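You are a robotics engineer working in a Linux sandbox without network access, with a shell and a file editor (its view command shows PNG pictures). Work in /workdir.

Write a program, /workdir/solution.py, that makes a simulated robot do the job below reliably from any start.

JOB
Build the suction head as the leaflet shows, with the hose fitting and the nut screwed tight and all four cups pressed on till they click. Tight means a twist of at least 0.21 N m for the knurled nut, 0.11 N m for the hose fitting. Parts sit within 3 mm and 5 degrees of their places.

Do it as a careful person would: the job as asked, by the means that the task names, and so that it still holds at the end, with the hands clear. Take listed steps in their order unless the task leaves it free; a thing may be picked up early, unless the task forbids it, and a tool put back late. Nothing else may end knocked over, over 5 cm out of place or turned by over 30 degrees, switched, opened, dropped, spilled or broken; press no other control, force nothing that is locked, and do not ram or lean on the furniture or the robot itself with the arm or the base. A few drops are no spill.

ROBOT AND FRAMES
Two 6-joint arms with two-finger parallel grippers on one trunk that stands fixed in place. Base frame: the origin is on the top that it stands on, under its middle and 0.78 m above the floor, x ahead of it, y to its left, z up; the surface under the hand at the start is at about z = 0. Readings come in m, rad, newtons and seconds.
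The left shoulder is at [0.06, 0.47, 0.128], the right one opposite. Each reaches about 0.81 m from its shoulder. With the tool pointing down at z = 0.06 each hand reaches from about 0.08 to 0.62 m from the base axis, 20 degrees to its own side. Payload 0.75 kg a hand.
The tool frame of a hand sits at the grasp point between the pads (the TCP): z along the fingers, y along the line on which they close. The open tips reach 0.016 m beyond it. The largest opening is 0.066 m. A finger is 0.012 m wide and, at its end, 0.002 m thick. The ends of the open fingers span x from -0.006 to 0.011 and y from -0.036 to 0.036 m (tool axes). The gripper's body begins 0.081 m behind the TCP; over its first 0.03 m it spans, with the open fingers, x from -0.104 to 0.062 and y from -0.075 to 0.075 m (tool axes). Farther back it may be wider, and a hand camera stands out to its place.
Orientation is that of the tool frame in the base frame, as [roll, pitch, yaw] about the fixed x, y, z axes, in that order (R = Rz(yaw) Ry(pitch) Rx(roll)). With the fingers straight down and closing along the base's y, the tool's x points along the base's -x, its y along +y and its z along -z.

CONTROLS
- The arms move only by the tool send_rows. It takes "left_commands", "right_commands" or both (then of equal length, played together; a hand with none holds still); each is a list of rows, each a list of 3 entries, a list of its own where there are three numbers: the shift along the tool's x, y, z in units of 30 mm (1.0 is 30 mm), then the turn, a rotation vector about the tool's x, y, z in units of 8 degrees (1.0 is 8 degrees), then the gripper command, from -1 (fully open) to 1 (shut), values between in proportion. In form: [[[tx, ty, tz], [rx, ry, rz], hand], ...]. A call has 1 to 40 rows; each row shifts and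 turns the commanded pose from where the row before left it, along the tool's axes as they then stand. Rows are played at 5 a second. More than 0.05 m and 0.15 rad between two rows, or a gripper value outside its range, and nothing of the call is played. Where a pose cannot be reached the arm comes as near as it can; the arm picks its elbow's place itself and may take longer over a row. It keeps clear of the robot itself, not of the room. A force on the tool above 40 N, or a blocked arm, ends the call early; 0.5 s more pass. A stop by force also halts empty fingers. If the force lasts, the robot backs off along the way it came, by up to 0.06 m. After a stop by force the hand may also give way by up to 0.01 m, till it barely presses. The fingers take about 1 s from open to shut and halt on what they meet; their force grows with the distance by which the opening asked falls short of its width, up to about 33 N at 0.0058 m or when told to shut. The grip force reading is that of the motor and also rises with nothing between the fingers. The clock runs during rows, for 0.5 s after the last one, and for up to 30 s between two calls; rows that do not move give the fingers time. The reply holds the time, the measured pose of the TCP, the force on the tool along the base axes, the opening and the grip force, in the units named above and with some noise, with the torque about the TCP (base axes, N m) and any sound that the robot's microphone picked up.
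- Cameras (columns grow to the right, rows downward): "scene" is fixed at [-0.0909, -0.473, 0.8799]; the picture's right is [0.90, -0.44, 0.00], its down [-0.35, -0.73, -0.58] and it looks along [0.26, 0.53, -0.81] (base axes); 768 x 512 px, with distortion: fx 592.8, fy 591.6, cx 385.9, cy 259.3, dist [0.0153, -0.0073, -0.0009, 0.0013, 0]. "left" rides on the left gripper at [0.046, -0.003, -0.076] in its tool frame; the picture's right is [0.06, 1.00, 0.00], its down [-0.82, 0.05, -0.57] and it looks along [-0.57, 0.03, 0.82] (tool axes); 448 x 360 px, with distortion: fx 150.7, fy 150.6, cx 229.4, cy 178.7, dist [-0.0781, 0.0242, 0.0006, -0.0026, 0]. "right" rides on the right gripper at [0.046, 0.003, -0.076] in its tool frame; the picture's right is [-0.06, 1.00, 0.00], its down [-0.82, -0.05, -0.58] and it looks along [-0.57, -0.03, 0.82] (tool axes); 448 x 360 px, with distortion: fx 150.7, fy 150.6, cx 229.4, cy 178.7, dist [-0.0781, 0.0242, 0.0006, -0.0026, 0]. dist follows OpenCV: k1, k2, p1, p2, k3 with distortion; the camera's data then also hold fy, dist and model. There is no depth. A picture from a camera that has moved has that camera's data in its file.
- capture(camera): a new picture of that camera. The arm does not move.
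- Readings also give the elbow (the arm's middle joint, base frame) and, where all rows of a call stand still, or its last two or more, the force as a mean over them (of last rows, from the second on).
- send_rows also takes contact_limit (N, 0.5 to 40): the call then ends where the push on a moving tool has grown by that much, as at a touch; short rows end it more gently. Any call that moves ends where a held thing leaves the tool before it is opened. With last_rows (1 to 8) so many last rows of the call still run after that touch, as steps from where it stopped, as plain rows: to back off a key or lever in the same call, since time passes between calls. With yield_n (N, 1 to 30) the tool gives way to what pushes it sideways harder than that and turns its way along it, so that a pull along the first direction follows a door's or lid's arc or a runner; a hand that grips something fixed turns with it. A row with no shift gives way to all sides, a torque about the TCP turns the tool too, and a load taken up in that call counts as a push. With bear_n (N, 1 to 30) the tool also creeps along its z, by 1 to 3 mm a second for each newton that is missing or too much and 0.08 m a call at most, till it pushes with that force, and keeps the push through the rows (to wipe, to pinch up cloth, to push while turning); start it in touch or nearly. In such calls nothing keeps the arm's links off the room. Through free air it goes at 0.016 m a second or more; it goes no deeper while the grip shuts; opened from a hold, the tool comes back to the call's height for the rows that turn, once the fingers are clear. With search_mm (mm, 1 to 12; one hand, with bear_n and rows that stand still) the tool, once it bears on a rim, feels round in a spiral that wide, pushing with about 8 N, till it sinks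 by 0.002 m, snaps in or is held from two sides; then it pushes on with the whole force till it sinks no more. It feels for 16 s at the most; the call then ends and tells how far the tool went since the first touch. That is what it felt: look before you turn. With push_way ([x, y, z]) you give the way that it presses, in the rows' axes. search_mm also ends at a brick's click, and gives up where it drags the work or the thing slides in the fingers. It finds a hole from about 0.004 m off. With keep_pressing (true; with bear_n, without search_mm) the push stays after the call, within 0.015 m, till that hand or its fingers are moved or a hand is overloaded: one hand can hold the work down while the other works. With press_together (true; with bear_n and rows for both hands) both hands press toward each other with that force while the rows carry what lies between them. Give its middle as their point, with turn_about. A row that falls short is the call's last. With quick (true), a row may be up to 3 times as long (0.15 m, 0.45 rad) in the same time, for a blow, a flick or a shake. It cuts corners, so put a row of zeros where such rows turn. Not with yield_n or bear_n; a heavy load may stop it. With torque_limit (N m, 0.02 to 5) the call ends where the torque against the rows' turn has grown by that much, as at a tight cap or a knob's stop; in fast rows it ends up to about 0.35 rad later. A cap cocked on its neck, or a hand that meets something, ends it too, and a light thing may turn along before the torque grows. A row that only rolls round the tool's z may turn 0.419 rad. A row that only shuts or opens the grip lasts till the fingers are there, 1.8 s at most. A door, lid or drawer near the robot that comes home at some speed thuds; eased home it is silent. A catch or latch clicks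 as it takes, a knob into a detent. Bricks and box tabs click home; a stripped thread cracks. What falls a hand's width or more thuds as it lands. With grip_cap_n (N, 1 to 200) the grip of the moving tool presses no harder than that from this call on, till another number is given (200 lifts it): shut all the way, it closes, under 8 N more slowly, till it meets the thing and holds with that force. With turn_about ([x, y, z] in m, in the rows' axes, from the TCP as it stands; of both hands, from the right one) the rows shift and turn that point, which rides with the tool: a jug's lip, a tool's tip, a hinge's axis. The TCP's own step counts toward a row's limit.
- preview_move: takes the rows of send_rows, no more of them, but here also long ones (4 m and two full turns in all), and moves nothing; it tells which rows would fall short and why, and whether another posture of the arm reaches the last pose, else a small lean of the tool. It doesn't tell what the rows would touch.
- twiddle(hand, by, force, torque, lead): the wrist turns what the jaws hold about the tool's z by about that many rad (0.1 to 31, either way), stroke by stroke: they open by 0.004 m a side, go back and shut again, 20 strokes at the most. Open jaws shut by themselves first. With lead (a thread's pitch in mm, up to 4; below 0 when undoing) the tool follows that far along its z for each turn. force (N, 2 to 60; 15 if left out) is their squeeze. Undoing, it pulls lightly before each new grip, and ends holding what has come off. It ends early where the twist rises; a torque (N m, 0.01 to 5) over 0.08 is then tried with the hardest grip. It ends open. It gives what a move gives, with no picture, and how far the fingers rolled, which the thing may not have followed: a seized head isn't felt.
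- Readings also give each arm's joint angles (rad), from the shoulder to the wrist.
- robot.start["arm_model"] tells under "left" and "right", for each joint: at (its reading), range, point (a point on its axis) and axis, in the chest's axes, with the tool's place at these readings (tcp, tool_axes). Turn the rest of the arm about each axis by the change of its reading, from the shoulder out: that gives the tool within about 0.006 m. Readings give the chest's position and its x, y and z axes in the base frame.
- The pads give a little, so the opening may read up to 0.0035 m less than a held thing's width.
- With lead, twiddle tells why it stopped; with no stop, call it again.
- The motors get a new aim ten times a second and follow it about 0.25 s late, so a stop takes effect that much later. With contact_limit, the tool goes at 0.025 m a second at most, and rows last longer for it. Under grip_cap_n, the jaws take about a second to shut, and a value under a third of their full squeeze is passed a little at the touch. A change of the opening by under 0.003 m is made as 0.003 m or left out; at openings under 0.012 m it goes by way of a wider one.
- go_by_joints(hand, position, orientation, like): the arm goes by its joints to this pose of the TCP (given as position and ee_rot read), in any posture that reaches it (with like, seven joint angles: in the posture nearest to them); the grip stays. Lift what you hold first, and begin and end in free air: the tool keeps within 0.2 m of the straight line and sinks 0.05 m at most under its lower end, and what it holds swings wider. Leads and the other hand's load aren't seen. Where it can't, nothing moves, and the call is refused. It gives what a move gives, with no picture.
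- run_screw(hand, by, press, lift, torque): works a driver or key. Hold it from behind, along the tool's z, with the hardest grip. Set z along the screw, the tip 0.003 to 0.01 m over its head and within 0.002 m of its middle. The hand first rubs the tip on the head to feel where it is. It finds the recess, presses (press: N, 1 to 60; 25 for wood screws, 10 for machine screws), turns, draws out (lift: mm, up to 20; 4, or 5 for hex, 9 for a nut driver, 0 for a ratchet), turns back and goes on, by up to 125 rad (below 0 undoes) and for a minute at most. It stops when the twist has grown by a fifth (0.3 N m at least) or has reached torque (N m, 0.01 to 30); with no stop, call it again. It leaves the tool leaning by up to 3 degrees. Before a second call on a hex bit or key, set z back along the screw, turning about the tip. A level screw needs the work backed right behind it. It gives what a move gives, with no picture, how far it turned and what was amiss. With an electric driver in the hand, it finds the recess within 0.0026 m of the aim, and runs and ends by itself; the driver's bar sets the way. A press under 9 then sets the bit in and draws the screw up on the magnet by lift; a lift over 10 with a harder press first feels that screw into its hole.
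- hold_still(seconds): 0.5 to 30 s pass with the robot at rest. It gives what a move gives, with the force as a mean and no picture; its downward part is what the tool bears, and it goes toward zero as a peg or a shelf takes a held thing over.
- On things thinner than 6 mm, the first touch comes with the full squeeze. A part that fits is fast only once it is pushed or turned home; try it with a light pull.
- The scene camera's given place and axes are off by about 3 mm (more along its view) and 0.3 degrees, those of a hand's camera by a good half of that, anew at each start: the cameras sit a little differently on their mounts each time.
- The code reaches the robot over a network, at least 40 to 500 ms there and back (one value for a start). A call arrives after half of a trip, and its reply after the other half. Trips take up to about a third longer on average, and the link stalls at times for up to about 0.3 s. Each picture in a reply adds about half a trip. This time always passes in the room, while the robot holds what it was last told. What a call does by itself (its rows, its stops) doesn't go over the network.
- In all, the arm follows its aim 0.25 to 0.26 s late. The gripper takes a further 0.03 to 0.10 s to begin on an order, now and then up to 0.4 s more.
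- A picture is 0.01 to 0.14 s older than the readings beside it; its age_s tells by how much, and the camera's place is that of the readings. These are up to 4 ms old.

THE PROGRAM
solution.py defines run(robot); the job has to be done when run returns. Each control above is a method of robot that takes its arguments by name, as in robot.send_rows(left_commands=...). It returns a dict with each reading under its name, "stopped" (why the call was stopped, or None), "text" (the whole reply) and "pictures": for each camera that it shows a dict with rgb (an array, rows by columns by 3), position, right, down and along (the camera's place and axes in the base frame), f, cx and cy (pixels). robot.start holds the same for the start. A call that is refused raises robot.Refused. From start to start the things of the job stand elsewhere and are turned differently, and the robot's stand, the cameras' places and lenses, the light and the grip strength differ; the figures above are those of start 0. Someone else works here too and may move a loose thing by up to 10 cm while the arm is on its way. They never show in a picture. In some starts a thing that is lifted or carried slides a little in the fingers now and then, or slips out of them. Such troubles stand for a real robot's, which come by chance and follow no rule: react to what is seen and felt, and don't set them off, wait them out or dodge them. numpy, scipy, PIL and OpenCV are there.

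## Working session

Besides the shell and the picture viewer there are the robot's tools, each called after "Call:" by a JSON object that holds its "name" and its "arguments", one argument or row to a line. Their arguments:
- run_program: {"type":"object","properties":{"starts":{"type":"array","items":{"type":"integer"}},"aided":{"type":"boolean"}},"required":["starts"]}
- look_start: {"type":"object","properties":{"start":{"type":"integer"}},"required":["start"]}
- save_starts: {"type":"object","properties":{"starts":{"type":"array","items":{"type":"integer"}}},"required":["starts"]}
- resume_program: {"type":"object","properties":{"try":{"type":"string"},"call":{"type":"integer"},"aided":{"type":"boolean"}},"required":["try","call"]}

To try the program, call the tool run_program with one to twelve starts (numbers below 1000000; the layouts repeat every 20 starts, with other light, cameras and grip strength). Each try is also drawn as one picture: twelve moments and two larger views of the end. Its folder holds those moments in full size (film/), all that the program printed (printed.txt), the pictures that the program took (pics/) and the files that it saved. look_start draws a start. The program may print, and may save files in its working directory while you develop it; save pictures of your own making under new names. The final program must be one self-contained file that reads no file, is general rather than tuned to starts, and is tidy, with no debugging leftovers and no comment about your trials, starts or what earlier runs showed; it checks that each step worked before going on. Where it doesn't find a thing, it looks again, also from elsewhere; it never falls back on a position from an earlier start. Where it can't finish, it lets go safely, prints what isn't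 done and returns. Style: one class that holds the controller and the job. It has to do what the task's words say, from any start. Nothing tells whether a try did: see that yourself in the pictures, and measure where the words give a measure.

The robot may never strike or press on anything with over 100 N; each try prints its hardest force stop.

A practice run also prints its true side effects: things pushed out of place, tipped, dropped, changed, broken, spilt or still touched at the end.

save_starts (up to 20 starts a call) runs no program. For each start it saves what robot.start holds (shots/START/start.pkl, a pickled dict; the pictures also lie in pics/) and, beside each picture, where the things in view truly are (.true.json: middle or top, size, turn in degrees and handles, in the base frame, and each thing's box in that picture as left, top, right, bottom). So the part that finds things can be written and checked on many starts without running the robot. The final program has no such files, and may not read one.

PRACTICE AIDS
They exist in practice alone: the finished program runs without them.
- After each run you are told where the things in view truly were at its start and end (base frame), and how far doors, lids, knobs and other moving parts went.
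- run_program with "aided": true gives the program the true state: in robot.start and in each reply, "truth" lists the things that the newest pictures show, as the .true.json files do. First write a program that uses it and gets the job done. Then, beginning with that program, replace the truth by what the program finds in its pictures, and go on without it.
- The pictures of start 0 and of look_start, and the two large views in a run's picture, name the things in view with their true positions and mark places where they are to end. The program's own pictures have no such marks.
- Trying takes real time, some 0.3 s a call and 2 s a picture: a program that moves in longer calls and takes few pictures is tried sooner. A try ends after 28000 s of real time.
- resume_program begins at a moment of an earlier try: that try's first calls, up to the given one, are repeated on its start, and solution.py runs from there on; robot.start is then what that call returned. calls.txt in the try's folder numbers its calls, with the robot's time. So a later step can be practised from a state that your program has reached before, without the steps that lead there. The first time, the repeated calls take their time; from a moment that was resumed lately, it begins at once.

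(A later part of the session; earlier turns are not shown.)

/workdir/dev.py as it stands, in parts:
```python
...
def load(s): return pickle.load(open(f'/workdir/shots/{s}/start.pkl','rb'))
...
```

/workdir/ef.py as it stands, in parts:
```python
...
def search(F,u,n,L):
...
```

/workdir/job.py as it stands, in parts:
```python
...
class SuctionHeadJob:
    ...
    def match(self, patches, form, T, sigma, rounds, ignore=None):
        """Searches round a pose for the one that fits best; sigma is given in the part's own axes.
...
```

```bash
cd /workdir; cat > c3.py <<'E'
import sys,pickle,numpy as np
np.set_printoptions(precision=1,suppress=True,linewidth=200)
run,a,b=sys.argv[1],int(sys.argv[2]),int(sys.argv[3])
start,calls=pickle.load(open(f'runs/{run}/calls.pkl','rb'))
for n,k,kw,r in calls:
    if a<=n<=b:
        arm=[x for x in('left','right') if x+'_commands' in kw or kw.get('hand')==x or kw.get('camera')==x]
        if k=='capture' or not arm: print(n,k,kw); continue
        h=arm[0]; rows=kw.get(h+'_commands')
        s=np.sum([x[0] for x in rows],0)*30 if rows else ''
        print(n,k,h,len(rows or ()),s,{x:y for x,y in kw.items() if 'commands' not in x and k=='send_rows'} or '','pos',np.array(r[h+'_position'])*1000,'rot',np.degrees(r[h+'_ee_rot']),'F',np.array(r[h+'_force']),'gap',r[h+'_finger_gap'],(r['stopped'] or '')[:50],r.get('heard',''))
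E
python c3.py 029_start40 147 160; echo; python c3.py 029_start45 168 180; echo;  python c3.py 029_start45 209 226; sed -n '/^\[166 /,/^\[180 /p;/^\[209 /,/^\[225 /p' runs/029_start45/log.txt | cut -c1-140
```

```text
147 send_rows left 6 [ 0.7 -0.1  3.4]  pos [230.5  -8.4  85.9] rot [-179.    -2.    91.4] F [ 1.2 -1.2  4. ] gap 0.0456  
148 send_rows left 6 [  1.8  -0.5 -19.2]  pos [228.7  -4.1  90.5] rot [-178.5   -3.4   91.4] F [-1.2  4.9 -6.6] gap 0.0456  
149 send_rows left 6 [-0.4  0.2  8. ]  pos [229.6  -6.3  88.9] rot [-178.7   -2.7   91.4] F [  3.9 -11.5   2.5] gap 0.0456  
150 send_rows left 6 [-0.6  0.5  1.2]  pos [229.5  -7.1  87.6] rot [-178.7   -2.4   91.4] F [  5.5 -13.9   1.1] gap 0.0456  
151 send_rows left 6 [-0.   0.6  1.6]  pos [229.3  -6.9  84.8] rot [-178.6   -2.2   91.2] F [  5.2 -14.6   1.2] gap 0.0456  
152 send_rows left 6 [-0.1  0.7  1. ]  pos [229.9  -6.7  83.9] rot [-178.6   -2.1   91.2] F [  3.8 -10.7   0.2] gap 0.0456  
153 send_rows left 6 [-0.4  0.4  6.3]  pos [230.5  -7.9  83.4] rot [-178.7   -1.7   91.3] F [ 3.6 -8.7  5.2] gap 0.0456  
154 send_rows left 20 [-0.  0. -0.]  pos [232.   -6.2  78.7] rot [-178.6   -1.8   91.2] F [ 1.4 -3.1 -0.2] gap 0.0456  
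155 send_rows left 6 [-0.2  0.1  5.2]  pos [232.   -7.6  78.2] rot [-178.7   -1.5   91.2] F [ 3.  -7.3  2.9] gap 0.0456  
156 send_rows left 20 [-0. -0. -0.]  pos [231.9  -6.1  75.2] rot [-178.9   -1.7   91.5] F [-0.1  2.4 -1.2] gap 0.0456  
157 send_rows left 6 [-0.1  0.1  3.5]  pos [231.9  -7.   74.9] rot [-179.    -1.3   91.4] F [ 1.5 -6.8  2.3] gap 0.0456  
158 send_rows left 20 [-0. -0. -0.]  pos [231.8  -7.1  73.5] rot [-179.    -1.5   91.4] F [ 1.9 -3.6  1.6] gap 0.0456  
159 send_rows left 6 [  0.5  -0.4 -58. ]  pos [229.7  -5.8 117. ] rot [-178.5   -3.    91.2] F [ 0.5 -1.9 -7.5] gap 0.0456  
160 capture {'camera': 'left'}

168 capture {'camera': 'left'}
169 send_rows left 6 [ 0.2 -2.4 20. ]  pos [405.1  29.8  61.4] rot [176.6   2.3  93.1] F [ 1.4 -1.   3.9] gap 0.06  
170 send_rows left 6 [ 1.3  0.  15. ]  pos [404.3  29.8  45.6] rot [177.    2.1  93.1] F [ 1.  -2.4  4.5] gap 0.06  
171 capture {'camera': 'left'}
172 send_rows left 6 [1.  1.1 8.5]  pos [404.5  31.6  33.6] rot [177.8   1.1  93.1] F [-10.2  13.7   0.2] gap 0.06  
173 send_rows left 6 [-0.2  1.1  2.8]  pos [406.   30.9  32.7] rot [177.5   1.5  93.3] F [0.3 0.2 3.5] gap 0.06  
174 send_rows left 6 [0.3 0.2 3.5]  pos [406.3  31.5  27.9] rot [177.3   1.5  93.2] F [ 3.1 -4.6  3.3] gap 0.06  
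175 send_rows left 2 [0. 0. 0.] {'grip_cap_n': 14} pos [406.6  31.7  25.1] rot [177.1   1.5  93.3] F [-0.2  0.2  0.6] gap 0.0456  
176 capture {'camera': 'left'}
177 send_rows left 6 [ -2.1   2.9 -47.9]  pos [404.4  35.3  54.8] rot [178.3  -0.1  93.3] F [ 1.8 -3.2 -6.6] gap 0.0456  
178 send_rows left 10 [ -52.6 -150.8  -36.4]  pos [258.  -28.8  97. ] rot [178.    1.4  91.7] F [  6.9 -17.5   0.5] gap 0.0456  
179 capture {'camera': 'left'}
180 send_rows left 6 [-1.  45.8  1.9]  pos [306.2 -26.7 109.1] rot [177.3   2.7  92.4] F [ 1.6 -4.2  4.3] gap 0.0456  

209 capture {'camera': 'left'}
210 send_rows left 6 [ 0.8 -0.1  5.5]  pos [405.9  31.1  35.8] rot [177.5   2.   93.3] F [ 1.3 -1.7  3.7] gap 0.0456  
211 send_rows left 6 [0.5 0.3 3.1]  pos [405.5  31.6  32.8] rot [177.5   2.   93.2] F [-0.9 -0.2  3.8] gap 0.0456  
212 send_rows left 6 [0.2 0.4 4.3]  pos [405.9  31.6  30.5] rot [177.3   1.7  93.2] F [-9.7 11.3  5.2] gap 0.0456  
213 send_rows left 3 [-0.3 -0.6 -2.3]  pos [405.9  31.5  30.6] rot [177.3   1.7  93.2] F [-10.   14.3   1.9] gap 0.0456  
214 send_rows left 2 [0. 0. 0.]  pos [405.6  31.6  29.1] rot [177.4   1.6  93.2] F [-7.6 10.1  0.3] gap 0.0597  
215 send_rows left 6 [ -1.8   2.9 -47.9]  pos [405.1  33.1  59.4] rot [178.2   0.1  93.4] F [-0.4  1.1 -6. ] gap 0.0597  
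216 send_rows left 15 [ 474.4  168.1 -170. ]  pos [275.7 469.1 240.5] rot [178.    2.4 165. ] F [6.1 0.6 3.9] gap 0.0597  
217 capture {'camera': 'scene'}
218 send_rows left 14 [-199.6 -365.3  174. ]  pos [428.5  67.6  75.2] rot [-177.3   22.5  166.8] F [-7.4  9.4  0.4] gap 0.0657  
219 capture {'camera': 'left'}
220 send_rows left 4 [  7.1 -86.5  -0.9]  pos [396.7 -11.3  76.3] rot [-177.8   23.3  152. ] F [-8.6 13.  -0.3] gap 0.0657  
221 capture {'camera': 'left'}
222 send_rows left 10 [26.2 28.9 -4.8]  pos [403.1  30.   78.9] rot [177.5   2.   93.2] F [-11.7  15.6  -1.8] gap 0.0609  
223 capture {'camera': 'left'}
224 send_rows left 6 [ 0.8 -1.9 19.4]  pos [404.3  28.6  63.6] rot [177.3   2.3  93.1] F [ 0.9 -2.5  4.5] gap 0.0609  
225 send_rows left 2 [0. 0. 0.]  pos [404.4  28.6  62.2] rot [177.4   2.2  93.1] F [-2.7  3.2  2.5] gap 0.066  
226 send_rows left 6 [ -3.    3.3 -57.8]  pos [403.3  29.7 110.4] rot [177.8   1.5  93.2] F [-7.3  9.7 -3.7] gap 0.066  
[166 370s]    seen board 34:1.00 block 64:0.88 gasket 116:0.93 plate 0:0.00
[166 370s] fetch gasket left 2.72 0.0
[168 373s]    seen board 139:0.94 block 103:0.92 gasket 167:0.94 plate 194:0.95
[171 378s]    seen board 94:1.00 block 74:0.85 gasket 155:0.90 plate 194:0.95
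[174 384s] reach gasket left error [-0.6  0.4  1.7  0.2 -0.2  1. ]
[175 386s] take gasket gap 0.0456 centred by -0.22
[176 386s]    seen board 80:1.00 block 35:0.91 gasket 143:0.90 plate 194:0.85
[176 386s]    load gasket [ 2.9  0.1 12.3] [ 0.2 -0.1]
[179 392s]    seen board 89:1.00 block 63:0.67 gasket 145:0.32 plate 0:0.00
[179 392s]    refit gasket 145 0.76
[179 392s]    load gasket [ 2.7 -0.  18.8] [-0.2 -1.6]
[181 394s]    seen board 109:0.97 block 0:0.00 gasket 145:0.88 plate 55:0.92
[181 394s]    load gasket [ 1.9  0.  18.9] [-0.3 -0.7]
[184 399s]    seen board 105:0.96 block 0:0.00 gasket 145:0.90 plate 47:0.92
[184 399s]    load gasket [ 1.9  0.  18.9] [-0.2 -0.5]
[186 404s] line up gasket [ 0.2  0.3 -0.2] [-0.9  1.2 -2.1]
[191 414s] line up gasket [0.  0.1 0.3] [-0.1  0.6 -1.2]
[193 421s] shake 1 from 30.2 to 24.56 [ 0.2  1.7 24.6]
[199 436s] shake 2 from 14.3 to 13.8 [ 1.2  1.7 13.8]
[202 445s] shake 3 from 12.6 to 7.5 [0.2 1.2 7.5]
[202 445s] sunk gasket 7.5
[202 445s] TROUBLE lay on the gasket the gasket does not go on
[204 447s]    seen board 111:1.00 block 0:0.00 gasket 145:0.84 plate 56:0.93
[206 449s]    seen board 106:0.92 block 85:0.91 gasket 145:0.90 plate 181:0.94
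[206 449s]    load gasket [ 2.2  0.  18.1] [ 0.  -0.3]
[209 454s]    seen board 82:1.00 block 58:0.90 gasket 145:0.89 plate 194:0.89
[209 454s]    seen board 82:1.00 block 58:0.90 gasket 145:0.89 plate 194:0.89
[209 454s]    load gasket [ 2.1  0.1 18.1] [-0.1 -0.2]
[209 454s]    load gasket [ 2.1  0.1 18.1] [-0.1 -0.2]
[211 458s] line up gasket [0.3 0.1 0.1] [ 1.   0.4 -2.5]
[211 458s] line up gasket [0.3 0.1 0.1] [ 1.   0.4 -2.5]
[217 469s]    seen board 245:1.00 block 206:1.00 gasket 194:0.99 plate 143:0.98
[217 469s]    seen board 245:1.00 block 206:1.00 gasket 194:0.99 plate 143:0.98
[219 473s]    seen board 26:0.84 block 0:0.00 gasket 143:0.90 plate 41:0.90
[219 473s]    seen board 26:0.84 block 0:0.00 gasket 143:0.90 plate 41:0.90
[221 476s]    seen board 35:1.00 block 63:0.95 gasket 117:0.92 plate 0:0.00
[221 476s]    seen board 35:1.00 block 63:0.95 gasket 117:0.92 plate 0:0.00
[221 476s] fetch gasket left 2.72 0.0
[221 476s] fetch gasket left 2.72 0.0
[223 479s]    seen board 142:0.98 block 111:0.93 gasket 167:0.92 plate 194:0.93
[223 479s]    seen board 142:0.98 block 111:0.93 gasket 167:0.92 plate 194:0.93
[224 482s] TROUBLE lay on the gasket something is under the left hand
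[224 482s] TROUBLE lay on the gasket something is under the left hand
[228 489s]    seen board 245:0.99 block 206:1.00 gasket 194:0.99 plate 143:0.98
[228 489s]    seen board 245:0.99 block 206:1.00 gasket 194:0.99 plate 143:0.98
[230 493s]    seen board 30:0.95 block 0:0.00 gasket 143:0.90 plate 41:0.88
[230 493s]    seen board 30:0.95 block 0:0.00 gasket 143:0.90 plate 41:0.88
[232 495s]    seen board 34:1.00 block 65:0.94 gasket 117:0.93 plate 0:0.00
[232 495s]    seen board 34:1.00 block 65:0.94 gasket 117:0.93 plate 0:0.00
[232 495s] fetch gasket left 2.72 0.0
[232 495s] fetch gasket left 2.72 0.0
[234 498s]    seen board 135:0.98 block 108:0.94 gasket 166:0.93 plate 194:0.93
[234 498s]    seen board 135:0.98 block 108:0.94 gasket 166:0.93 plate 194:0.93
[235 501s] TROUBLE lay on the gasket something is under the left hand
[235 501s] TROUBLE lay on the gasket something is under the left hand
[239 508s]    seen board 245:1.00 block 206:1.00 gasket 194:0.99 plate 143:0.99
[239 508s]    seen board 245:1.00 block 206:1.00 gasket 194:0.99 plate 143:0.99
[241 512s]    seen board 26:0.85 block 0:0.00 gasket 143:0.88 plate 40:0.82
[241 512s]    seen board 26:0.85 block 0:0.00 gasket 143:0.88 plate 40:0.82
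[243 515s]    seen board 35:1.00 block 63:0.95 gasket 117:0.92 plate 0:0.00
[243 515s]    seen board 35:1.00 block 63:0.95 gasket 117:0.92 plate 0:0.00
[243 515s] fetch gasket left 2.72 0.0
[243 515s] fetch gasket left 2.72 0.0
[245 518s]    seen board 139:0.97 block 111:0.93 gasket 165:0.94 plate 194:0.96
[245 518s]    seen board 139:0.97 block 111:0.93 gasket 165:0.94 plate 194:0.96
[248 523s]    seen board 95:0.99 block 77:0.91 gasket 155:0.89 plate 194:0.93
[248 523s]    seen board 95:0.99 block 77:0.91 gasket 155:0.89 plate 194:0.93
[251 529s] reach gasket left error [-1.3  0.8 -1.4 -0.2  0.  -1.3]
[251 529s] reach gasket left error [-1.3  0.8 -1.4 -0.2  0.  -1.3]
[252 531s] take gasket gap 0.0456 centred by 0.023461025041095245
[252 531s] take gasket gap 0.0456 centred by 0.023461025041095245
[253 531s]    seen board 79:1.00 block 41:0.95 gasket 144:0.88 plate 194:0.88
[253 531s]    seen board 79:1.00 block 41:0.95 gasket 144:0.88 plate 194:0.88
[253 531s]    load gasket [ 2.9  0.1 17.1] [ 0.2 -0.4]
[253 531s]    load gasket [ 2.9  0.1 17.1] [ 0.2 -0.4]
[256 536s]    seen board 90:1.00 block 67:0.83 gasket 144:0.78 plate 0:0.00
[256 536s]    seen board 90:1.00 block 67:0.83 gasket 144:0.78 plate 0:0.00
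[256 536s]    load gasket [ 2.3  0.1 17.4] [ 0.5 -0.3]
[256 536s]    load gasket [ 2.3  0.1 17.4] [ 0.5 -0.3]
[258 539s]    seen board 111:0.98 block 0:0.00 gasket 144:0.83 plate 59:0.94
[258 539s]    seen board 111:0.98 block 0:0.00 gasket 144:0.83 plate 59:0.94
[258 539s]    load gasket [ 2.2  0.1 17.5] [ 0.5 -0.1]
[258 539s]    load gasket [ 2.2  0.1 17.5] [ 0.5 -0.1]
[261 543s]    seen board 104:0.96 block 0:0.00 gasket 144:0.90 plate 55:0.93
[261 543s]    seen board 104:0.96 block 0:0.00 gasket 144:0.90 plate 55:0.93
[261 543s]    load gasket [ 2.4  0.1 17.4] [ 0.5 -0.2]
[261 543s]    load gasket [ 2.4  0.1 17.4] [ 0.5 -0.2]
[263 548s] line up gasket [-0.   0.3  0.1] [ 0.3  0.4 -1.1]
[263 548s] line up gasket [-0.   0.3  0.1] [ 0.3  0.4 -1.1]
[269 560s] sunk gasket 0.67
[269 560s] sunk gasket 0.67
[273 565s]    seen board 126:0.98 block 117:0.72 gasket 162:0.87 plate 87:0.91
[273 565s]    seen board 126:0.98 block 117:0.72 gasket 162:0.87 plate 87:0.91
[273 565s] mounted gasket [-0.2  0.3] [ 0.6 -0.4  0.2]
[273 565s] mounted gasket [-0.2  0.3] [ 0.6 -0.4  0.2]
[274 567s] STEP 5 put in stem 1 cpu 28
[274 567s] STEP 5 put in stem 1 cpu 28
[276 570s]    seen board 109:0.97 block 55:0.52 gasket 55:0.87 plate 45:0.89
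[276 570s]    seen board 109:0.97 block 55:0.52 gasket 55:0.87 plate 45:0.89
[278 572s]    seen board 109:0.94 block 26:1.00 gasket 45:0.87 plate 0:0.00
[278 572s]    seen board 109:0.94 block 26:1.00 gasket 45:0.87 plate 0:0.00
[278 572s] inspect stem 276 0.43 [215.8  60.7   6. ] [-0.2 -0.2  0. ] 0
[278 572s] inspect stem 276 0.43 [215.8  60.7   6. ] [-0.2 -0.2  0. ] 0
[278 572s] fetch stem right 3.14 5.0
[278 572s] fetch stem right 3.14 5.0
[281 583s]    seen board 156:0.93 block 50:0.94 gasket 49:0.61 plate 0:0.00
[281 583s]    seen board 156:0.93 block 50:0.94 gasket 49:0.61 plate 0:0.00
[281 583s]    shows stem 343 0.47 [-0.7 -0.6  0.1]
[281 583s]    shows stem 343 0.47 [-0.7 -0.6  0.1]
[284 587s]    seen board 135:0.92 block 21:0.95 gasket 42:0.88 plate 0:0.00
[284 587s]    seen board 135:0.92 block 21:0.95 gasket 42:0.88 plate 0:0.00
[284 587s]    shows stem 430 0.56 [ 0.   0.  -0.9]
[284 587s]    shows stem 430 0.56 [ 0.   0.  -0.9]
[287 594s] reach stem right error [ 1.7 -0.6  4.2  0.1  0.2 -0.5]
[287 594s] reach stem right error [ 1.7 -0.6  4.2  0.1  0.2 -0.5]
[288 595s] take stem gap 0.0084 centred by 0.12
[288 595s] take stem gap 0.0084 centred by 0.12
[289 595s]    seen board 85:0.91 block 17:0.94 gasket 38:0.87 plate 0:0.00
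[289 595s]    seen board 85:0.91 block 17:0.94 gasket 38:0.87 plate 0:0.00
[289 595s]    load stem 0.45 turn -1.7 [-1.2 -0.2  1.1]
[289 595s]    load stem 0.45 turn -1.7 [-1.2 -0.2  1.1]
[292 601s]    seen board 56:1.00 block 57:0.95 gasket 41:0.89 plate 120:0.96
[292 601s]    seen board 56:1.00 block 57:0.95 gasket 41:0.89 plate 120:0.96
[292 601s]    load stem 0.4 turn -2.3 [-2.2 -0.3  1.6]
[292 601s]    load stem 0.4 turn -2.3 [-2.2 -0.3  1.6]
[295 605s]    seen board 54:1.00 block 56:0.98 gasket 29:0.87 plate 114:0.94
[295 605s]    seen board 54:1.00 block 56:0.98 gasket 29:0.87 plate 114:0.94
[295 605s]    load stem 0.34 turn -1.2 [-1.7 -0.2  2.3]
[295 605s]    load stem 0.34 turn -1.2 [-1.7 -0.2  2.3]
[297 610s] line up stem [-0.2  0.2 -0.4] [-0.5 -0.  -2.9]
[297 610s] line up stem [-0.2  0.2 -0.4] [-0.5 -0.  -2.9]
[300 616s] sunk stem 0.89
[300 616s] sunk stem 0.89
[304 621s]    seen board 67:1.00 block 76:0.99 gasket 46:0.98 plate 107:0.95
[304 621s]    seen board 67:1.00 block 76:0.99 gasket 46:0.98 plate 107:0.95
[304 621s]    shows stem 357 0.45 [ 1.4  1.4 -1.1]
[304 621s]    shows stem 357 0.45 [ 1.4  1.4 -1.1]
[304 621s] mounted stem [0. 0.] [-0. -0.  0.]
[304 621s] mounted stem [0. 0.] [-0. -0.  0.]
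[305 623s] STEP 6 put in stem 2 cpu 31
[305 623s] STEP 6 put in stem 2 cpu 31
[308 629s]    seen board 146:0.98 block 0:0.00 gasket 0:0.00 plate 0:0.00
[308 629s]    seen board 146:0.98 block 0:0.00 gasket 0:0.00 plate 0:0.00
[310 631s]    seen board 215:0.90 block 44:0.95 gasket 85:0.88 plate 87:0.71
[310 631s]    seen board 215:0.90 block 44:0.95 gasket 85:0.88 plate 87:0.71
[310 631s] inspect stem 241 0.4 [215.5 160.9   6. ] [-0.5  0.4 -0.1] 0
[310 631s] inspect stem 241 0.4 [215.5 160.9   6. ] [-0.5  0.4 -0.1] 0
[310 631s] fetch stem left 3.08 10.0
[310 631s] fetch stem left 3.08 10.0
[312 636s]    seen board 210:0.76 block 71:0.90 gasket 73:0.88 plate 130:0.67
[312 636s]    seen board 210:0.76 block 71:0.90 gasket 73:0.88 plate 130:0.67
[312 636s]    shows stem 372 0.47 [ 0.5 -0.3 -0.5]
[312 636s]    shows stem 372 0.47 [ 0.5 -0.3 -0.5]
[315 640s]    seen board 148:0.82 block 71:0.81 gasket 76:0.68 plate 131:0.65
[315 640s]    seen board 148:0.82 block 71:0.81 gasket 76:0.68 plate 131:0.65
[315 640s]    shows stem 444 0.56 [ 0.6 -1.  -1.5]
[315 640s]    shows stem 444 0.56 [ 0.6 -1.  -1.5]
[318 647s] reach stem left error [ 0.7 -6.   3.   0.   0.6 -0.3]
[318 647s] reach stem left error [ 0.7 -6.   3.   0.   0.6 -0.3]
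[319 648s] take stem gap 0.0087 centred by 0.19
[319 648s] take stem gap 0.0087 centred by 0.19
[320 648s]    seen board 102:0.77 block 35:0.77 gasket 44:0.55 plate 84:0.61
[320 648s]    seen board 102:0.77 block 35:0.77 gasket 44:0.55 plate 84:0.61
[320 648s]    load stem 0.4 turn -0.6 [-2.2  0.   3.1]
[320 648s]    load stem 0.4 turn -0.6 [-2.2  0.   3.1]
< truncated lines 213-574 >
...e amount asked 
[640 1364s] stroke True True turned 0.68 total 36.45 twist -0.22 gap 0.0276 [ 0.5 -1.6 36.7]
[640 1364s] stroke True True turned 0.68 total 36.45 twist -0.22 gap 0.0276 [ 0.5 -1.6 36.7]
[643 1367s]    seen board 188:0.94 block 89:0.83 gasket 28:0.64 plate 98:0.83
[643 1367s]    seen board 188:0.94 block 89:0.83 gasket 28:0.64 plate 98:0.83
[643 1367s]    shows nut 195 0.58 [-0.1  1.4 -1.7]
[643 1367s]    shows nut 195 0.58 [-0.1  1.4 -1.7]
[644 1369s] STEP 12 put on cup 1 cpu 47
[644 1369s] STEP 12 put on cup 1 cpu 47
[647 1373s]    seen board 245:0.96 block 81:0.96 gasket 23:0.30 plate 65:0.98
[647 1373s]    seen board 245:0.96 block 81:0.96 gasket 23:0.30 plate 65:0.98
[649 1376s]    seen board 111:0.97 block 67:0.97 gasket 50:0.86 plate 91:0.87
[649 1376s]    seen board 111:0.97 block 67:0.97 gasket 50:0.86 plate 91:0.87
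[649 1376s] inspect cup 414 0.73 [ 295.7 -222.2    6. ] [ 0.1 -1.1  0.2] 0
[649 1376s] inspect cup 414 0.73 [ 295.7 -222.2    6. ] [ 0.1 -1.1  0.2] 0
[649 1376s] fetch cup right 2.87 15.0
[649 1376s] fetch cup right 2.87 15.0
[651 1380s]    seen board 40:0.97 block 0:0.00 gasket 0:0.00 plate 0:0.00
[651 1380s]    seen board 40:0.97 block 0:0.00 gasket 0:0.00 plate 0:0.00
[651 1380s]    shows cup 330 0.86 [ 1.2  1.2 -1.6]
[651 1380s]    shows cup 330 0.86 [ 1.2  1.2 -1.6]
[654 1385s]    seen board 27:1.00 block 0:0.00 gasket 0:0.00 plate 0:0.00
[654 1385s]    seen board 27:1.00 block 0:0.00 gasket 0:0.00 plate 0:0.00
[654 1385s]    shows cup 379 0.82 [ 0.6  1.4 -0.9]
[654 1385s]    shows cup 379 0.82 [ 0.6  1.4 -0.9]
[657 1391s] reach cup right error [ 3.3 -2.3 -0.8  1.  -0.3  0.5]
[657 1391s] reach cup right error [ 3.3 -2.3 -0.8  1.  -0.3  0.5]
[658 1394s] take cup gap 0.021 centred by 0.29
[658 1394s] take cup gap 0.021 centred by 0.29
[659 1394s]    seen board 13:1.00 block 0:0.00 gasket 0:0.00 plate 0:0.00
[659 1394s]    seen board 13:1.00 block 0:0.00 gasket 0:0.00 plate 0:0.00
[659 1394s]    load cup 0.51 turn -0.4 [-2.9 -0.3  4.4]
[659 1394s]    load cup 0.51 turn -0.4 [-2.9 -0.3  4.4]
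[662 1400s]    seen board 141:0.91 block 23:1.00 gasket 20:1.00 plate 59:0.95
[662 1400s]    seen board 141:0.91 block 23:1.00 gasket 20:1.00 plate 59:0.95
[662 1400s]    load cup 0.53 turn -2.4 [-4.   0.1  5.3]
[662 1400s]    load cup 0.53 turn -2.4 [-4.   0.1  5.3]
[665 1405s]    seen board 129:0.95 block 23:1.00 gasket 21:1.00 plate 51:0.92
[665 1405s]    seen board 129:0.95 block 23:1.00 gasket 21:1.00 plate 51:0.92
[665 1405s]    load cup 0.81 turn -1.9 [-1.9 -0.1  1.3]
[665 1405s]    load cup 0.81 turn -1.9 [-1.9 -0.1  1.3]
[667 1409s] line up cup [-0.3  0.   0.1] [-0.5 -0.3 -4.5]
[667 1409s] line up cup [-0.3  0.   0.1] [-0.5 -0.3 -4.5]
[671 1420s] shake 1 from 9.91 to 2.8 [-83.5  -0.1  36.8]
[671 1420s] shake 1 from 9.91 to 2.8 [-83.5  -0.1  36.8]
[672 1422s] sunk cup 0.49
[672 1422s] sunk cup 0.49
[676 1427s]    seen board 157:0.98 block 24:1.00 gasket 21:1.00 plate 50:0.86
[676 1427s]    seen board 157:0.98 block 24:1.00 gasket 21:1.00 plate 50:0.86
[676 1427s]    shows cup 304 0.74 [ 1.   0.9 -1.1]
[676 1427s]    shows cup 304 0.74 [ 1.   0.9 -1.1]
[676 1427s] mounted cup [ 0. -0.] [ 0. -0.  0.]
[676 1427s] mounted cup [ 0. -0.] [ 0. -0.  0.]
[677 1429s] STEP 13 put on cup 2 cpu 50
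[677 1429s] STEP 13 put on cup 2 cpu 50
[679 1432s]    seen board 87:1.00 block 46:0.98 gasket 0:0.00 plate 0:0.00
[679 1432s]    seen board 87:1.00 block 46:0.98 gasket 0:0.00 plate 0:0.00
[681 1435s]    seen board 84:1.00 block 19:1.00 gasket 0:0.00 plate 0:0.00
[681 1435s]    seen board 84:1.00 block 19:1.00 gasket 0:0.00 plate 0:0.00
[681 1435s] inspect cup 402 0.71 [ 228.8 -226.5    6. ] [ 0.3 -0.7  0.3] 0
[681 1435s] inspect cup 402 0.71 [ 228.8 -226.5    6. ] [ 0.3 -0.7  0.3] 0
[681 1435s] fetch cup right 3.08 10.0
[681 1435s] fetch cup right 3.08 10.0
[683 1440s]    seen board 47:0.96 block 45:0.98 gasket 0:0.00 plate 58:0.97
[683 1440s]    seen board 47:0.96 block 45:0.98 gasket 0:0.00 plate 58:0.97
[683 1440s]    shows cup 317 0.86 [ 0.4 -0.2 -1.3]
[683 1440s]    shows cup 317 0.86 [ 0.4 -0.2 -1.3]
[686 1444s]    seen board 31:1.00 block 48:0.98 gasket 0:0.00 plate 59:0.98
[686 1444s]    seen board 31:1.00 block 48:0.98 gasket 0:0.00 plate 59:0.98
[686 1444s]    shows cup 363 0.84 [ 0.1  0.2 -0.7]
[686 1444s]    shows cup 363 0.84 [ 0.1  0.2 -0.7]
[689 1451s] reach cup right error [ 5.5  2.7  2.  -0.1  0.9  0.2]
[689 1451s] reach cup right error [ 5.5  2.7  2.  -0.1  0.9  0.2]
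[690 1454s] take cup gap 0.0207 centred by -0.060396295181227015
[690 1454s] take cup gap 0.0207 centred by -0.060396295181227015
[691 1454s]    seen board 10:0.90 block 29:0.97 gasket 0:0.00 plate 31:0.97
[691 1454s]    seen board 10:0.90 block 29:0.97 gasket 0:0.00 plate 31:0.97
[691 1454s]    load cup 0.53 turn -1.7 [-2.3 -0.3  4.2]
[691 1454s]    load cup 0.53 turn -1.7 [-2.3 -0.3  4.2]
[694 1460s]    seen board 162:1.00 block 35:1.00 gasket 33:1.00 plate 57:0.88
[694 1460s]    seen board 162:1.00 block 35:1.00 gasket 33:1.00 plate 57:0.88
[694 1460s]    load cup 0.58 turn -2.1 [-2.5 -0.1  4.2]
[694 1460s]    load cup 0.58 turn -2.1 [-2.5 -0.1  4.2]
[697 1465s]    seen board 140:1.00 block 0:0.00 gasket 33:1.00 plate 33:0.91
[697 1465s]    seen board 140:1.00 block 0:0.00 gasket 33:1.00 plate 33:0.91
[697 1465s]    load cup 0.75 turn -1.7 [-0.8  0.   0.6]
[697 1465s]    load cup 0.75 turn -1.7 [-0.8  0.   0.6]
[699 1470s] line up cup [-0.2  0.  -0.1] [-0.9 -0.2 -3.8]
[699 1470s] line up cup [-0.2  0.  -0.1] [-0.9 -0.2 -3.8]
[703 1478s] sunk cup 0.19
[703 1478s] sunk cup 0.19
[707 1483s]    seen board 152:1.00 block 0:0.00 gasket 34:1.00 plate 36:0.92
[707 1483s]    seen board 152:1.00 block 0:0.00 gasket 34:1.00 plate 36:0.92
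[707 1483s]    shows cup 312 0.71 [ 0.7 -0.7 -0.7]
[707 1483s]    shows cup 312 0.71 [ 0.7 -0.7 -0.7]
[707 1483s] mounted cup [ 0. -0.] [ 0. -0.  0.]
[707 1483s] mounted cup [ 0. -0.] [ 0. -0.  0.]
[708 1484s] STEP 14 put on cup 3 cpu 53
[708 1484s] STEP 14 put on cup 3 cpu 53
[710 1488s]    seen board 47:0.99 block 0:0.00 gasket 0:0.00 plate 0:0.00
[710 1488s]    seen board 47:0.99 block 0:0.00 gasket 0:0.00 plate 0:0.00
[712 1490s]    seen board 45:1.00 block 0:0.00 gasket 0:0.00 plate 0:0.00
[712 1490s]    seen board 45:1.00 block 0:0.00 gasket 0:0.00 plate 0:0.00
[712 1490s] inspect cup 372 0.68 [ 351.3 -289.9    6. ] [0.3 0.7 0.3] 0
[712 1490s] inspect cup 372 0.68 [ 351.3 -289.9    6. ] [0.3 0.7 0.3] 0
[712 1490s] fetch cup right 3.2 0.0
[712 1490s] fetch cup right 3.2 0.0
[714 1495s]    seen board 38:1.00 block 14:1.00 gasket 0:0.00 plate 0:0.00
[714 1495s]    seen board 38:1.00 block 14:1.00 gasket 0:0.00 plate 0:0.00
[714 1495s]    shows cup 273 0.93 [-0.1 -0.8 -0.5]
[714 1495s]    shows cup 273 0.93 [-0.1 -0.8 -0.5]
[717 1500s]    seen board 35:1.00 block 0:0.00 gasket 0:0.00 plate 0:0.00
[717 1500s]    seen board 35:1.00 block 0:0.00 gasket 0:0.00 plate 0:0.00
[717 1500s]    shows cup 359 0.92 [-0.6 -0.9  0.7]
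[717 1500s]    shows cup 359 0.92 [-0.6 -0.9  0.7]
[720 1506s] reach cup right error [3.1 0.8 6.9 0.6 0.4 0.5]
[720 1506s] reach cup right error [3.1 0.8 6.9 0.6 0.4 0.5]
[721 1510s] take cup gap 0.0204 centred by 0.24
[721 1510s] take cup gap 0.0204 centred by 0.24
[722 1510s]    seen board 25:1.00 block 0:0.00 gasket 0:0.00 plate 0:0.00
[722 1510s]    seen board 25:1.00 block 0:0.00 gasket 0:0.00 plate 0:0.00
[722 1510s]    load cup 0.66 turn -0.6 [-1.1 -0.1  3.1]
[722 1510s]    load cup 0.66 turn -0.6 [-1.1 -0.1  3.1]
[725 1515s]    seen board 76:1.00 block 56:0.96 gasket 27:1.00 plate 57:0.93
[725 1515s]    seen board 76:1.00 block 56:0.96 gasket 27:1.00 plate 57:0.93
[725 1515s]    load cup 0.52 turn -3.3 [-3.6 -0.4  1.3]
[725 1515s]    load cup 0.52 turn -3.3 [-3.6 -0.4  1.3]
[728 1521s]    seen board 71:1.00 block 48:1.00 gasket 22:1.00 plate 60:0.89
[728 1521s]    seen board 71:1.00 block 48:1.00 gasket 22:1.00 plate 60:0.89
[728 1521s]    load cup 0.79 turn -0.6 [-0.3 -0.2 -3.2]
[728 1521s]    load cup 0.79 turn -0.6 [-0.3 -0.2 -3.2]
[730 1525s] line up cup [-0.3  0.3  0.1] [-1.3 -0.1 -1.9]
[730 1525s] line up cup [-0.3  0.3  0.1] [-1.3 -0.1 -1.9]
[735 1535s] line up cup [-0.3  0.1 -0.1] [-0.6 -0.6 -3.2]
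[735 1535s] line up cup [-0.3  0.1 -0.1] [-0.6 -0.6 -3.2]
[738 1542s] sunk cup -1.1
[738 1542s] sunk cup -1.1
[742 1546s]    seen board 82:1.00 block 49:0.96 gasket 21:1.00 plate 75:0.88
[742 1546s]    seen board 82:1.00 block 49:0.96 gasket 21:1.00 plate 75:0.88
[742 1546s]    shows cup 295 0.75 [ 0.3  0.7 -1.6]
[742 1546s]    shows cup 295 0.75 [ 0.3  0.7 -1.6]
[742 1546s] mounted cup [0. 0.] [-0.  0.  0.]
[742 1546s] mounted cup [0. 0.] [-0.  0.  0.]
[743 1548s] STEP 15 put on cup 4 cpu 56
[743 1548s] STEP 15 put on cup 4 cpu 56
[745 1552s]    seen board 32:1.00 block 0:0.00 gasket 0:0.00 plate 0:0.00
[745 1552s]    seen board 32:1.00 block 0:0.00 gasket 0:0.00 plate 0:0.00
[747 1555s]    seen board 21:1.00 block 0:0.00 gasket 0:0.00 plate 0:0.00
[747 1555s]    seen board 21:1.00 block 0:0.00 gasket 0:0.00 plate 0:0.00
[747 1555s] inspect cup 373 0.67 [ 396.7 -363.6    6. ] [-0.   0.3  0.3] 0
[747 1555s] inspect cup 373 0.67 [ 396.7 -363.6    6. ] [-0.   0.3  0.3] 0
[747 1555s] fetch cup right 3.19 0.0
[747 1555s] fetch cup right 3.19 0.0
[749 1558s]    seen board 25:1.00 block 0:0.00 gasket 0:0.00 plate 0:0.00
[749 1558s]    seen board 25:1.00 block 0:0.00 gasket 0:0.00 plate 0:0.00
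[749 1558s]    shows cup 287 0.92 [-0.1 -0.4 -0.3]
[749 1558s]    shows cup 287 0.92 [-0.1 -0.4 -0.3]
[752 1563s]    seen board 25:1.00 block 0:0.00 gasket 0:0.00 plate 0:0.00
[752 1563s]    seen board 25:1.00 block 0:0.00 gasket 0:0.00 plate 0:0.00
[752 1563s]    shows cup 357 0.93 [-0.4 -0.5  0.5]
[752 1563s]    shows cup 357 0.93 [-0.4 -0.5  0.5]
[755 1570s] reach cup right error [-0.8  2.5 -0.7  0.4  0.3  0.1]
[755 1570s] reach cup right error [-0.8  2.5 -0.7  0.4  0.3  0.1]
[756 1572s] take cup gap 0.0213 centred by -0.050665236405677945
[756 1572s] take cup gap 0.0213 centred by -0.050665236405677945
[757 1572s]    seen board 18:1.00 block 0:0.00 gasket 0:0.00 plate 0:0.00
[757 1572s]    seen board 18:1.00 block 0:0.00 gasket 0:0.00 plate 0:0.00
[757 1572s]    load cup 0.62 turn -0.4 [-1.  -0.2  3.3]
[757 1572s]    load cup 0.62 turn -0.4 [-1.  -0.2  3.3]
[760 1578s]    seen board 75:1.00 block 50:1.00 gasket 27:1.00 plate 18:1.00
[760 1578s]    seen board 75:1.00 block 50:1.00 gasket 27:1.00 plate 18:1.00
[760 1578s]    load cup 0.54 turn -7.9 [-6.3 -0.2  3.3]
[760 1578s]    load cup 0.54 turn -7.9 [-6.3 -0.2  3.3]
[763 1582s]    seen board 75:1.00 block 49:1.00 gasket 25:1.00 plate 17:0.94
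[763 1582s]    seen board 75:1.00 block 49:1.00 gasket 25:1.00 plate 17:0.94
[763 1582s]    load cup 0.72 turn -1.2 [-0.7 -0.2 -2.6]
[763 1582s]    load cup 0.72 turn -1.2 [-0.7 -0.2 -2.6]
[765 1587s] line up cup [ 0.1  0.2 -0.1] [-1.1  1.  -2.2]
[765 1587s] line up cup [ 0.1  0.2 -0.1] [-1.1  1.  -2.2]
[770 1597s] line up cup [-0.3 -0.   0.2] [ 0.2 -0.9 -3.1]
[770 1597s] line up cup [-0.3 -0.   0.2] [ 0.2 -0.9 -3.1]
[776 1612s] shake 1 from 3.12 to -1.89 [84.4 -0.5 32.1]
[776 1612s] shake 1 from 3.12 to -1.89 [84.4 -0.5 32.1]
[776 1612s] sunk cup -1.89
[776 1612s] sunk cup -1.89
[780 1617s]    seen board 87:1.00 block 45:0.98 gasket 23:1.00 plate 41:0.98
[780 1617s]    seen board 87:1.00 block 45:0.98 gasket 23:1.00 plate 41:0.98
[780 1617s]    shows cup 290 0.74 [ 0.4  0.6 -1.3]
[780 1617s]    shows cup 290 0.74 [ 0.4  0.6 -1.3]
[780 1617s] mounted cup [-0. -0.] [-0.  0.  0.]
[780 1617s] mounted cup [-0. -0.] [-0.  0.  0.]
[781 1619s] STEP 16 press on cup 1 cpu 59
[781 1619s] STEP 16 press on cup 1 cpu 59
[783 1620s]    seen board 84:1.00 block 84:0.92 gasket 24:1.00 plate 53:0.87
[783 1620s]    seen board 84:1.00 block 84:0.92 gasket 24:1.00 plate 53:0.87
[783 1620s]    shows cup 279 0.64 [ 0.3  0.4 -1.6]
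[783 1620s]    shows cup 279 0.64 [ 0.3  0.4 -1.6]
[789 1633s] press 14 [-4.4, -6.7, 12.1] [78.9  3.2 77.5]
[789 1633s] press 14 [-4.4, -6.7, 12.1] [78.9  3.2 77.5]
[790 1634s]    send_rows  {'heard': 'snap'}
[790 1634s]    send_rows  {'heard': 'snap'}
[790 1634s] press 19 [-4.5, -8.2, 14.2] [79.2  3.  76.3]
[790 1634s] press 19 [-4.5, -8.2, 14.2] [79.2  3.  76.3]
[793 1639s] STEP 17 press on cup 2 cpu 59
[793 1639s] STEP 17 press on cup 2 cpu 59
[795 1640s]    seen board 81:1.00 block 94:0.93 gasket 25:1.00 plate 65:0.89
[795 1640s]    seen board 81:1.00 block 94:0.93 gasket 25:1.00 plate 65:0.89
[795 1640s]    shows cup 265 0.6 [ 0.5  0.8 -1.3]
[795 1640s]    shows cup 265 0.6 [ 0.5  0.8 -1.3]
[801 1653s] press 14 [-3.4, -5.8, 13.6] [39.6  2.2 77.2]
[801 1653s] press 14 [-3.4, -5.8, 13.6] [39.6  2.2 77.2]
[802 1654s] press 19 [-5.1, -9.4, 15.2] [39.4  2.3 77.2]
[802 1654s] press 19 [-5.1, -9.4, 15.2] [39.4  2.3 77.2]
[803 1656s] press 24 [-5.9, -10.5, 18.0] [39.4  2.3 77.1]
[803 1656s] press 24 [-5.9, -10.5, 18.0] [39.4  2.3 77.1]
[804 1658s]    send_rows  {'heard': 'snap'}
[804 1658s]    send_rows  {'heard': 'snap'}
[804 1658s] press 29 [-5.2, -9.2, 21.3] [39.6  2.4 76. ]
[804 1658s] press 29 [-5.2, -9.2, 21.3] [39.6  2.4 76. ]
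[807 1662s] STEP 18 press on cup 3 cpu 60
[807 1662s] STEP 18 press on cup 3 cpu 60
[810 1670s]    seen board 144:1.00 block 86:0.74 gasket 25:1.00 plate 69:0.86
[810 1670s]    seen board 144:1.00 block 86:0.74 gasket 25:1.00 plate 69:0.86
[810 1670s]    shows cup 263 0.76 [ 0.8 -0.6 -1.3]
[810 1670s]    shows cup 263 0.76 [ 0.8 -0.6 -1.3]
[816 1682s] press 14 [1.2, -1.5, 14.7] [-38.3   1.7  77.7]
[816 1682s] press 14 [1.2, -1.5, 14.7] [-38.3   1.7  77.7]
[817 1684s] press 19 [-5.3, 10.2, 14.4] [-38.3   1.8  77.5]
[817 1684s] press 19 [-5.3, 10.2, 14.4] [-38.3   1.8  77.5]
[818 1685s]    send_rows  {'heard': 'snap'}
[818 1685s]    send_rows  {'heard': 'snap'}
[818 1685s] press 24 [-6.0, 11.5, 16.5] [-38.4   2.   76.4]
[818 1685s] press 24 [-6.0, 11.5, 16.5] [-38.4   2.   76.4]
[821 1690s] STEP 19 press on cup 4 cpu 60
[821 1690s] STEP 19 press on cup 4 cpu 60
[823 1691s]    seen board 166:0.99 block 63:0.89 gasket 14:1.00 plate 57:0.58
[823 1691s]    seen board 166:0.99 block 63:0.89 gasket 14:1.00 plate 57:0.58
[823 1691s]    shows cup 280 0.8 [ 1.  -0.4 -0.8]
[823 1691s]    shows cup 280 0.8 [ 1.  -0.4 -0.8]
[829 1704s] press 14 [5.3, -8.0, 7.4] [-78.9   1.2  77.9]
[829 1704s] press 14 [5.3, -8.0, 7.4] [-78.9   1.2  77.9]
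[830 1705s] press 19 [4.4, -8.1, 10.9] [-79.2   0.9  77.7]
[830 1705s] press 19 [4.4, -8.1, 10.9] [-79.2   0.9  77.7]
[831 1707s] press 24 [1.1, -2.8, 12.9] [-79.4   0.8  77.7]
[831 1707s] press 24 [1.1, -2.8, 12.9] [-79.4   0.8  77.7]
[832 1708s]    send_rows  {'heard': 'snap'}
[832 1708s]    send_rows  {'heard': 'snap'}
[832 1708s] press 29 [4.1, -6.9, 16.9] [-79.3   0.9  76.6]
[832 1708s] press 29 [4.1, -6.9, 16.9] [-79.3   0.9  76.6]
[838 1719s]    seen board 245:0.98 block 98:1.00 gasket 53:1.00 plate 48:1.00
[838 1719s]    seen board 245:0.98 block 98:1.00 gasket 53:1.00 plate 48:1.00
[838 1719s] cpu 60
[838 1719s] cpu 60
```

```bash
cd /workdir; cat > lg.py <<'E'
import sys,re
run,a,b=sys.argv[1],int(sys.argv[2]),int(sys.argv[3]); pat=sys.argv[4] if len(sys.argv)>4 else ''
n=0
for l in open(f'/workdir/runs/{run}/log.txt'):
    m=re.match(r'\[(\d+) ',l)
    if m: k=int(m.group(1))
    if a<=k<=b and (re.search(pat,l) if pat else 'seen' not in l):
        n+=1
        if n<=90: print(l.rstrip()[:150])
E
ls runs/029_start45 runs/029_start45/pics | head -20; du -sh runs; df -h /workdir | tail -1
cat > c4.py <<'E'
import pickle,numpy as np
for s in (40,45,46,48):
    start,calls=pickle.load(open(f'runs/029_start{s}/calls.pkl','rb'))
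    out={'left':[],'right':[]}
    for n,k,kw,r in calls:
        for h in out:
            rows=kw.get(h+'_commands')
            if rows and len(rows)==6 and np.sum([x[0] for x in rows],0)[2]*30>10 and r[h+'_finger_gap']>0.025:
                p=np.array(r[h+'_position']); reach=np.hypot(p[0]-.06,abs(p[1]-(.47 if h=='left' else -.47)))
                out[h].append((reach,r[h+'_force'][2]))
    for h,v in out.items():
        v=np.array(v); print(s,h,len(v),'tau pct',np.percentile(v[:,0]*v[:,1],[5,50,95,100]).round(1),'reach',np.percentile(v[:,0],[0,50,100]).round(2))
E
python c4.py
```

```text
runs/029_start45:
calls.pkl
calls.txt
film.png
job_used.py
log.txt
printed.txt
solution.py
st
181M	runs
/dev/vda        252G  1.9G   80G   3% /
40 left 22 tau pct [-0.5  1.5  2.   2.1] reach [0.22 0.44 0.51]
40 right 21 tau pct [-0.4  1.7  2.6  2.6] reach [0.21 0.45 0.51]
45 left 24 tau pct [-1.4  2.1  2.5  2.7] reach [0.36 0.55 0.57]
45 right 27 tau pct [0.1 1.7 2.6 3.1] reach [0.18 0.44 0.6 ]
46 left 13 tau pct [-1.6  1.6  2.4  2.6] reach [0.2  0.48 0.55]
46 right 11 tau pct [-0.2  1.6  2.2  2.3] reach [0.28 0.44 0.61]
48 left 19 tau pct [-2.   1.7  2.3  2.4] reach [0.3  0.49 0.52]
48 right 27 tau pct [-2.1  1.4  2.1  2.2] reach [0.17 0.39 0.52]ls: cannot access 'runs/029_start45/pics': No such file or directory
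```

```bash
cd /workdir; ls shots/3 shots/3/pics 2>/dev/null; python - <<'E'
import json,glob
f=glob.glob('/workdir/shots/3/**/*scene*.true.json',recursive=True)
print(f)
d=json.load(open(f[0]))
d=d if isinstance(d,list) else d.get('things',d)
for t in d: print(str(t)[:260])
E
grep -n "def " dev.py | head -20; cat mont.py
```

```text
shots/3:
pics
start.pkl

shots/3/pics:
000_left.json
000_left.png
000_left.true.json
000_right.json
000_right.png
000_right.true.json
000_scene.json
000_scene.png
000_scene.true.json
['/workdir/shots/3/pics/000_scene.true.json']
{'name': 'manifold block', 'centre': [0.232, -0.013, 0.037], 'size': [0.246, 0.056, 0.061], 'yaw': -90.0, 'tilt': 0, 'foot_top_z': [0.006, 0.067], 'box': [380, 261, 511, 374]}
{'name': 'fibre gasket', 'centre': [0.367, 0.157, 0.016], 'size': [0.204, 0.046, 0.003], 'yaw': -90.0, 'tilt': 0, 'foot_top_z': [0.014, 0.017], 'box': [368, 174, 466, 251]}
{'name': 'clamp plate', 'centre': [0.367, -0.093, 0.018], 'size': [0.204, 0.044, 0.008], 'yaw': -90.0, 'tilt': 0, 'foot_top_z': [0.014, 0.022], 'box': [471, 248, 578, 334]}
{'name': 'cup stem', 'centre': [0.305, 0.164, 0.034], 'size': [0.019, 0.019, 0.056], 'yaw': -84.0, 'tilt': 0, 'foot_top_z': [0.006, 0.062], 'box': [388, 219, 398, 237]}
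{'name': 'cup stem', 'centre': [0.153, 0.15, 0.028], 'size': [0.019, 0.019, 0.056], 'yaw': 13.0, 'tilt': 0, 'foot_top_z': [0.0, 0.056], 'box': [340, 284, 350, 300]}
{'name': 'cup stem', 'centre': [0.299, 0.354, 0.034], 'size': [0.019, 0.019, 0.056], 'yaw': 119.0, 'tilt': 0, 'foot_top_z': [0.006, 0.062], 'box': [311, 164, 321, 183]}
{'name': 'cup stem', 'centre': [0.249, 0.349, 0.034], 'size': [0.019, 0.019, 0.056], 'yaw': -97.0, 'tilt': 0, 'foot_top_z': [0.006, 0.062], 'box': [296, 183, 306, 201]}
{'name': 'bellows cup', 'centre': [0.185, -0.294, 0.019], 'size': [0.03, 0.03, 0.026], 'yaw': 39.0, 'tilt': 0, 'foot_top_z': [0.006, 0.032], 'box': [553, 433, 573, 453]}
{'name': 'bellows cup', 'centre': [0.383, -0.295, 0.019], 'size': [0.03, 0.03, 0.026], 'yaw': 39.0, 'tilt': 0, 'foot_top_z': [0.006, 0.032], 'box': [617, 345, 627, 361]}
{'name': 'bellows cup', 'centre': [0.286, -0.181, 0.019], 'size': [0.03, 0.03, 0.026], 'yaw': -112.0, 'tilt': 0, 'foot_top_z': [0.006, 0.032], 'box': [531, 343, 550, 361]}
{'name': 'bellows cup', 'centre': [0.3, -0.105, 0.019], 'size': [0.03, 0.03, 0.026], 'yaw': -33.0, 'tilt': 0, 'foot_top_z': [0.006, 0.032], 'box': [500, 310, 517, 328]}
{'name': 'knurled nut', 'centre': [0.169, 0.096, 0.016], 'size': [0.03, 0.029, 0.02], 'yaw': 79.0, 'tilt': 0, 'foot_top_z': [0.006, 0.026], 'box': [365, 296, 382, 314]}
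{'name': 'hose fitting', 'centre': [0.358, -0.227, 0.017], 'size': [0.022, 0.025, 0.033], 'yaw': 145.0, 'tilt': 90, 'foot_top_z': [0.006, 0.028], 'box': [573, 332, 595, 347]}
{'name': 'suction kit board', 'centre': [0.292, 0.032, 0.012], 'size': [0.66, 0.26, 0.023], 'yaw': -90.0, 'tilt': 0, 'foot_top_z': [0.0, 0.023], 'box': [267, 138, 626, 458]}
{'name': 'suction head leaflet', 'centre': [0.525, 0.225, 0.133], 'size': [0.42, 0.193, 0.265], 'yaw': -90.0, 'tilt': 0, 'foot_top_z': [0.0, 0.265], 'box': [333, -1, 579, 234]}
{'name': 'letter m', 'centre': [0.511, -0.038, 0.03], 'size': [0.063, 0.04, 0.06], 'yaw': -98.0, 'tilt': 0, 'foot_top_z': [0.0, 0.06], 'box': [537, 190, 555, 231]}
3:def load(s): return pickle.load(open(f'/workdir/shots/{s}/start.pkl','rb'))
4:def truth(s):
10:def proj(p,P):
15:def rect(p,o,ex,ey,ur,vr,res):
20:def save(f,im): cv2.imwrite(f,np.ascontiguousarray(im[...,::-1]) if im.ndim==3 else im)
21:def grid(ims,cols):
28:def big(im,s): return cv2.resize(im,None,fx=s,fy=s,interpolation=cv2.INTER_CUBIC)
30:def replay(run,job,cls=None):
import sys
from PIL import Image
def mont(files,out,cols=2,scale=1.0,crop=None):
    ims=[Image.open(f).convert('RGB') for f in files]
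    if crop: ims=[i.crop(crop) for i in ims]
    ims=[i.resize((int(i.width*scale),int(i.height*scale)),Image.LANCZOS) for i in ims]
    w=max(i.width for i in ims);h=max(i.height for i in ims)
    rows=(len(ims)+cols-1)//cols
    M=Image.new('RGB',(w*cols,h*rows))
    for k,i in enumerate(ims): M.paste(i,((k%cols)*w,(k//cols)*h))
    M.save(out)
```

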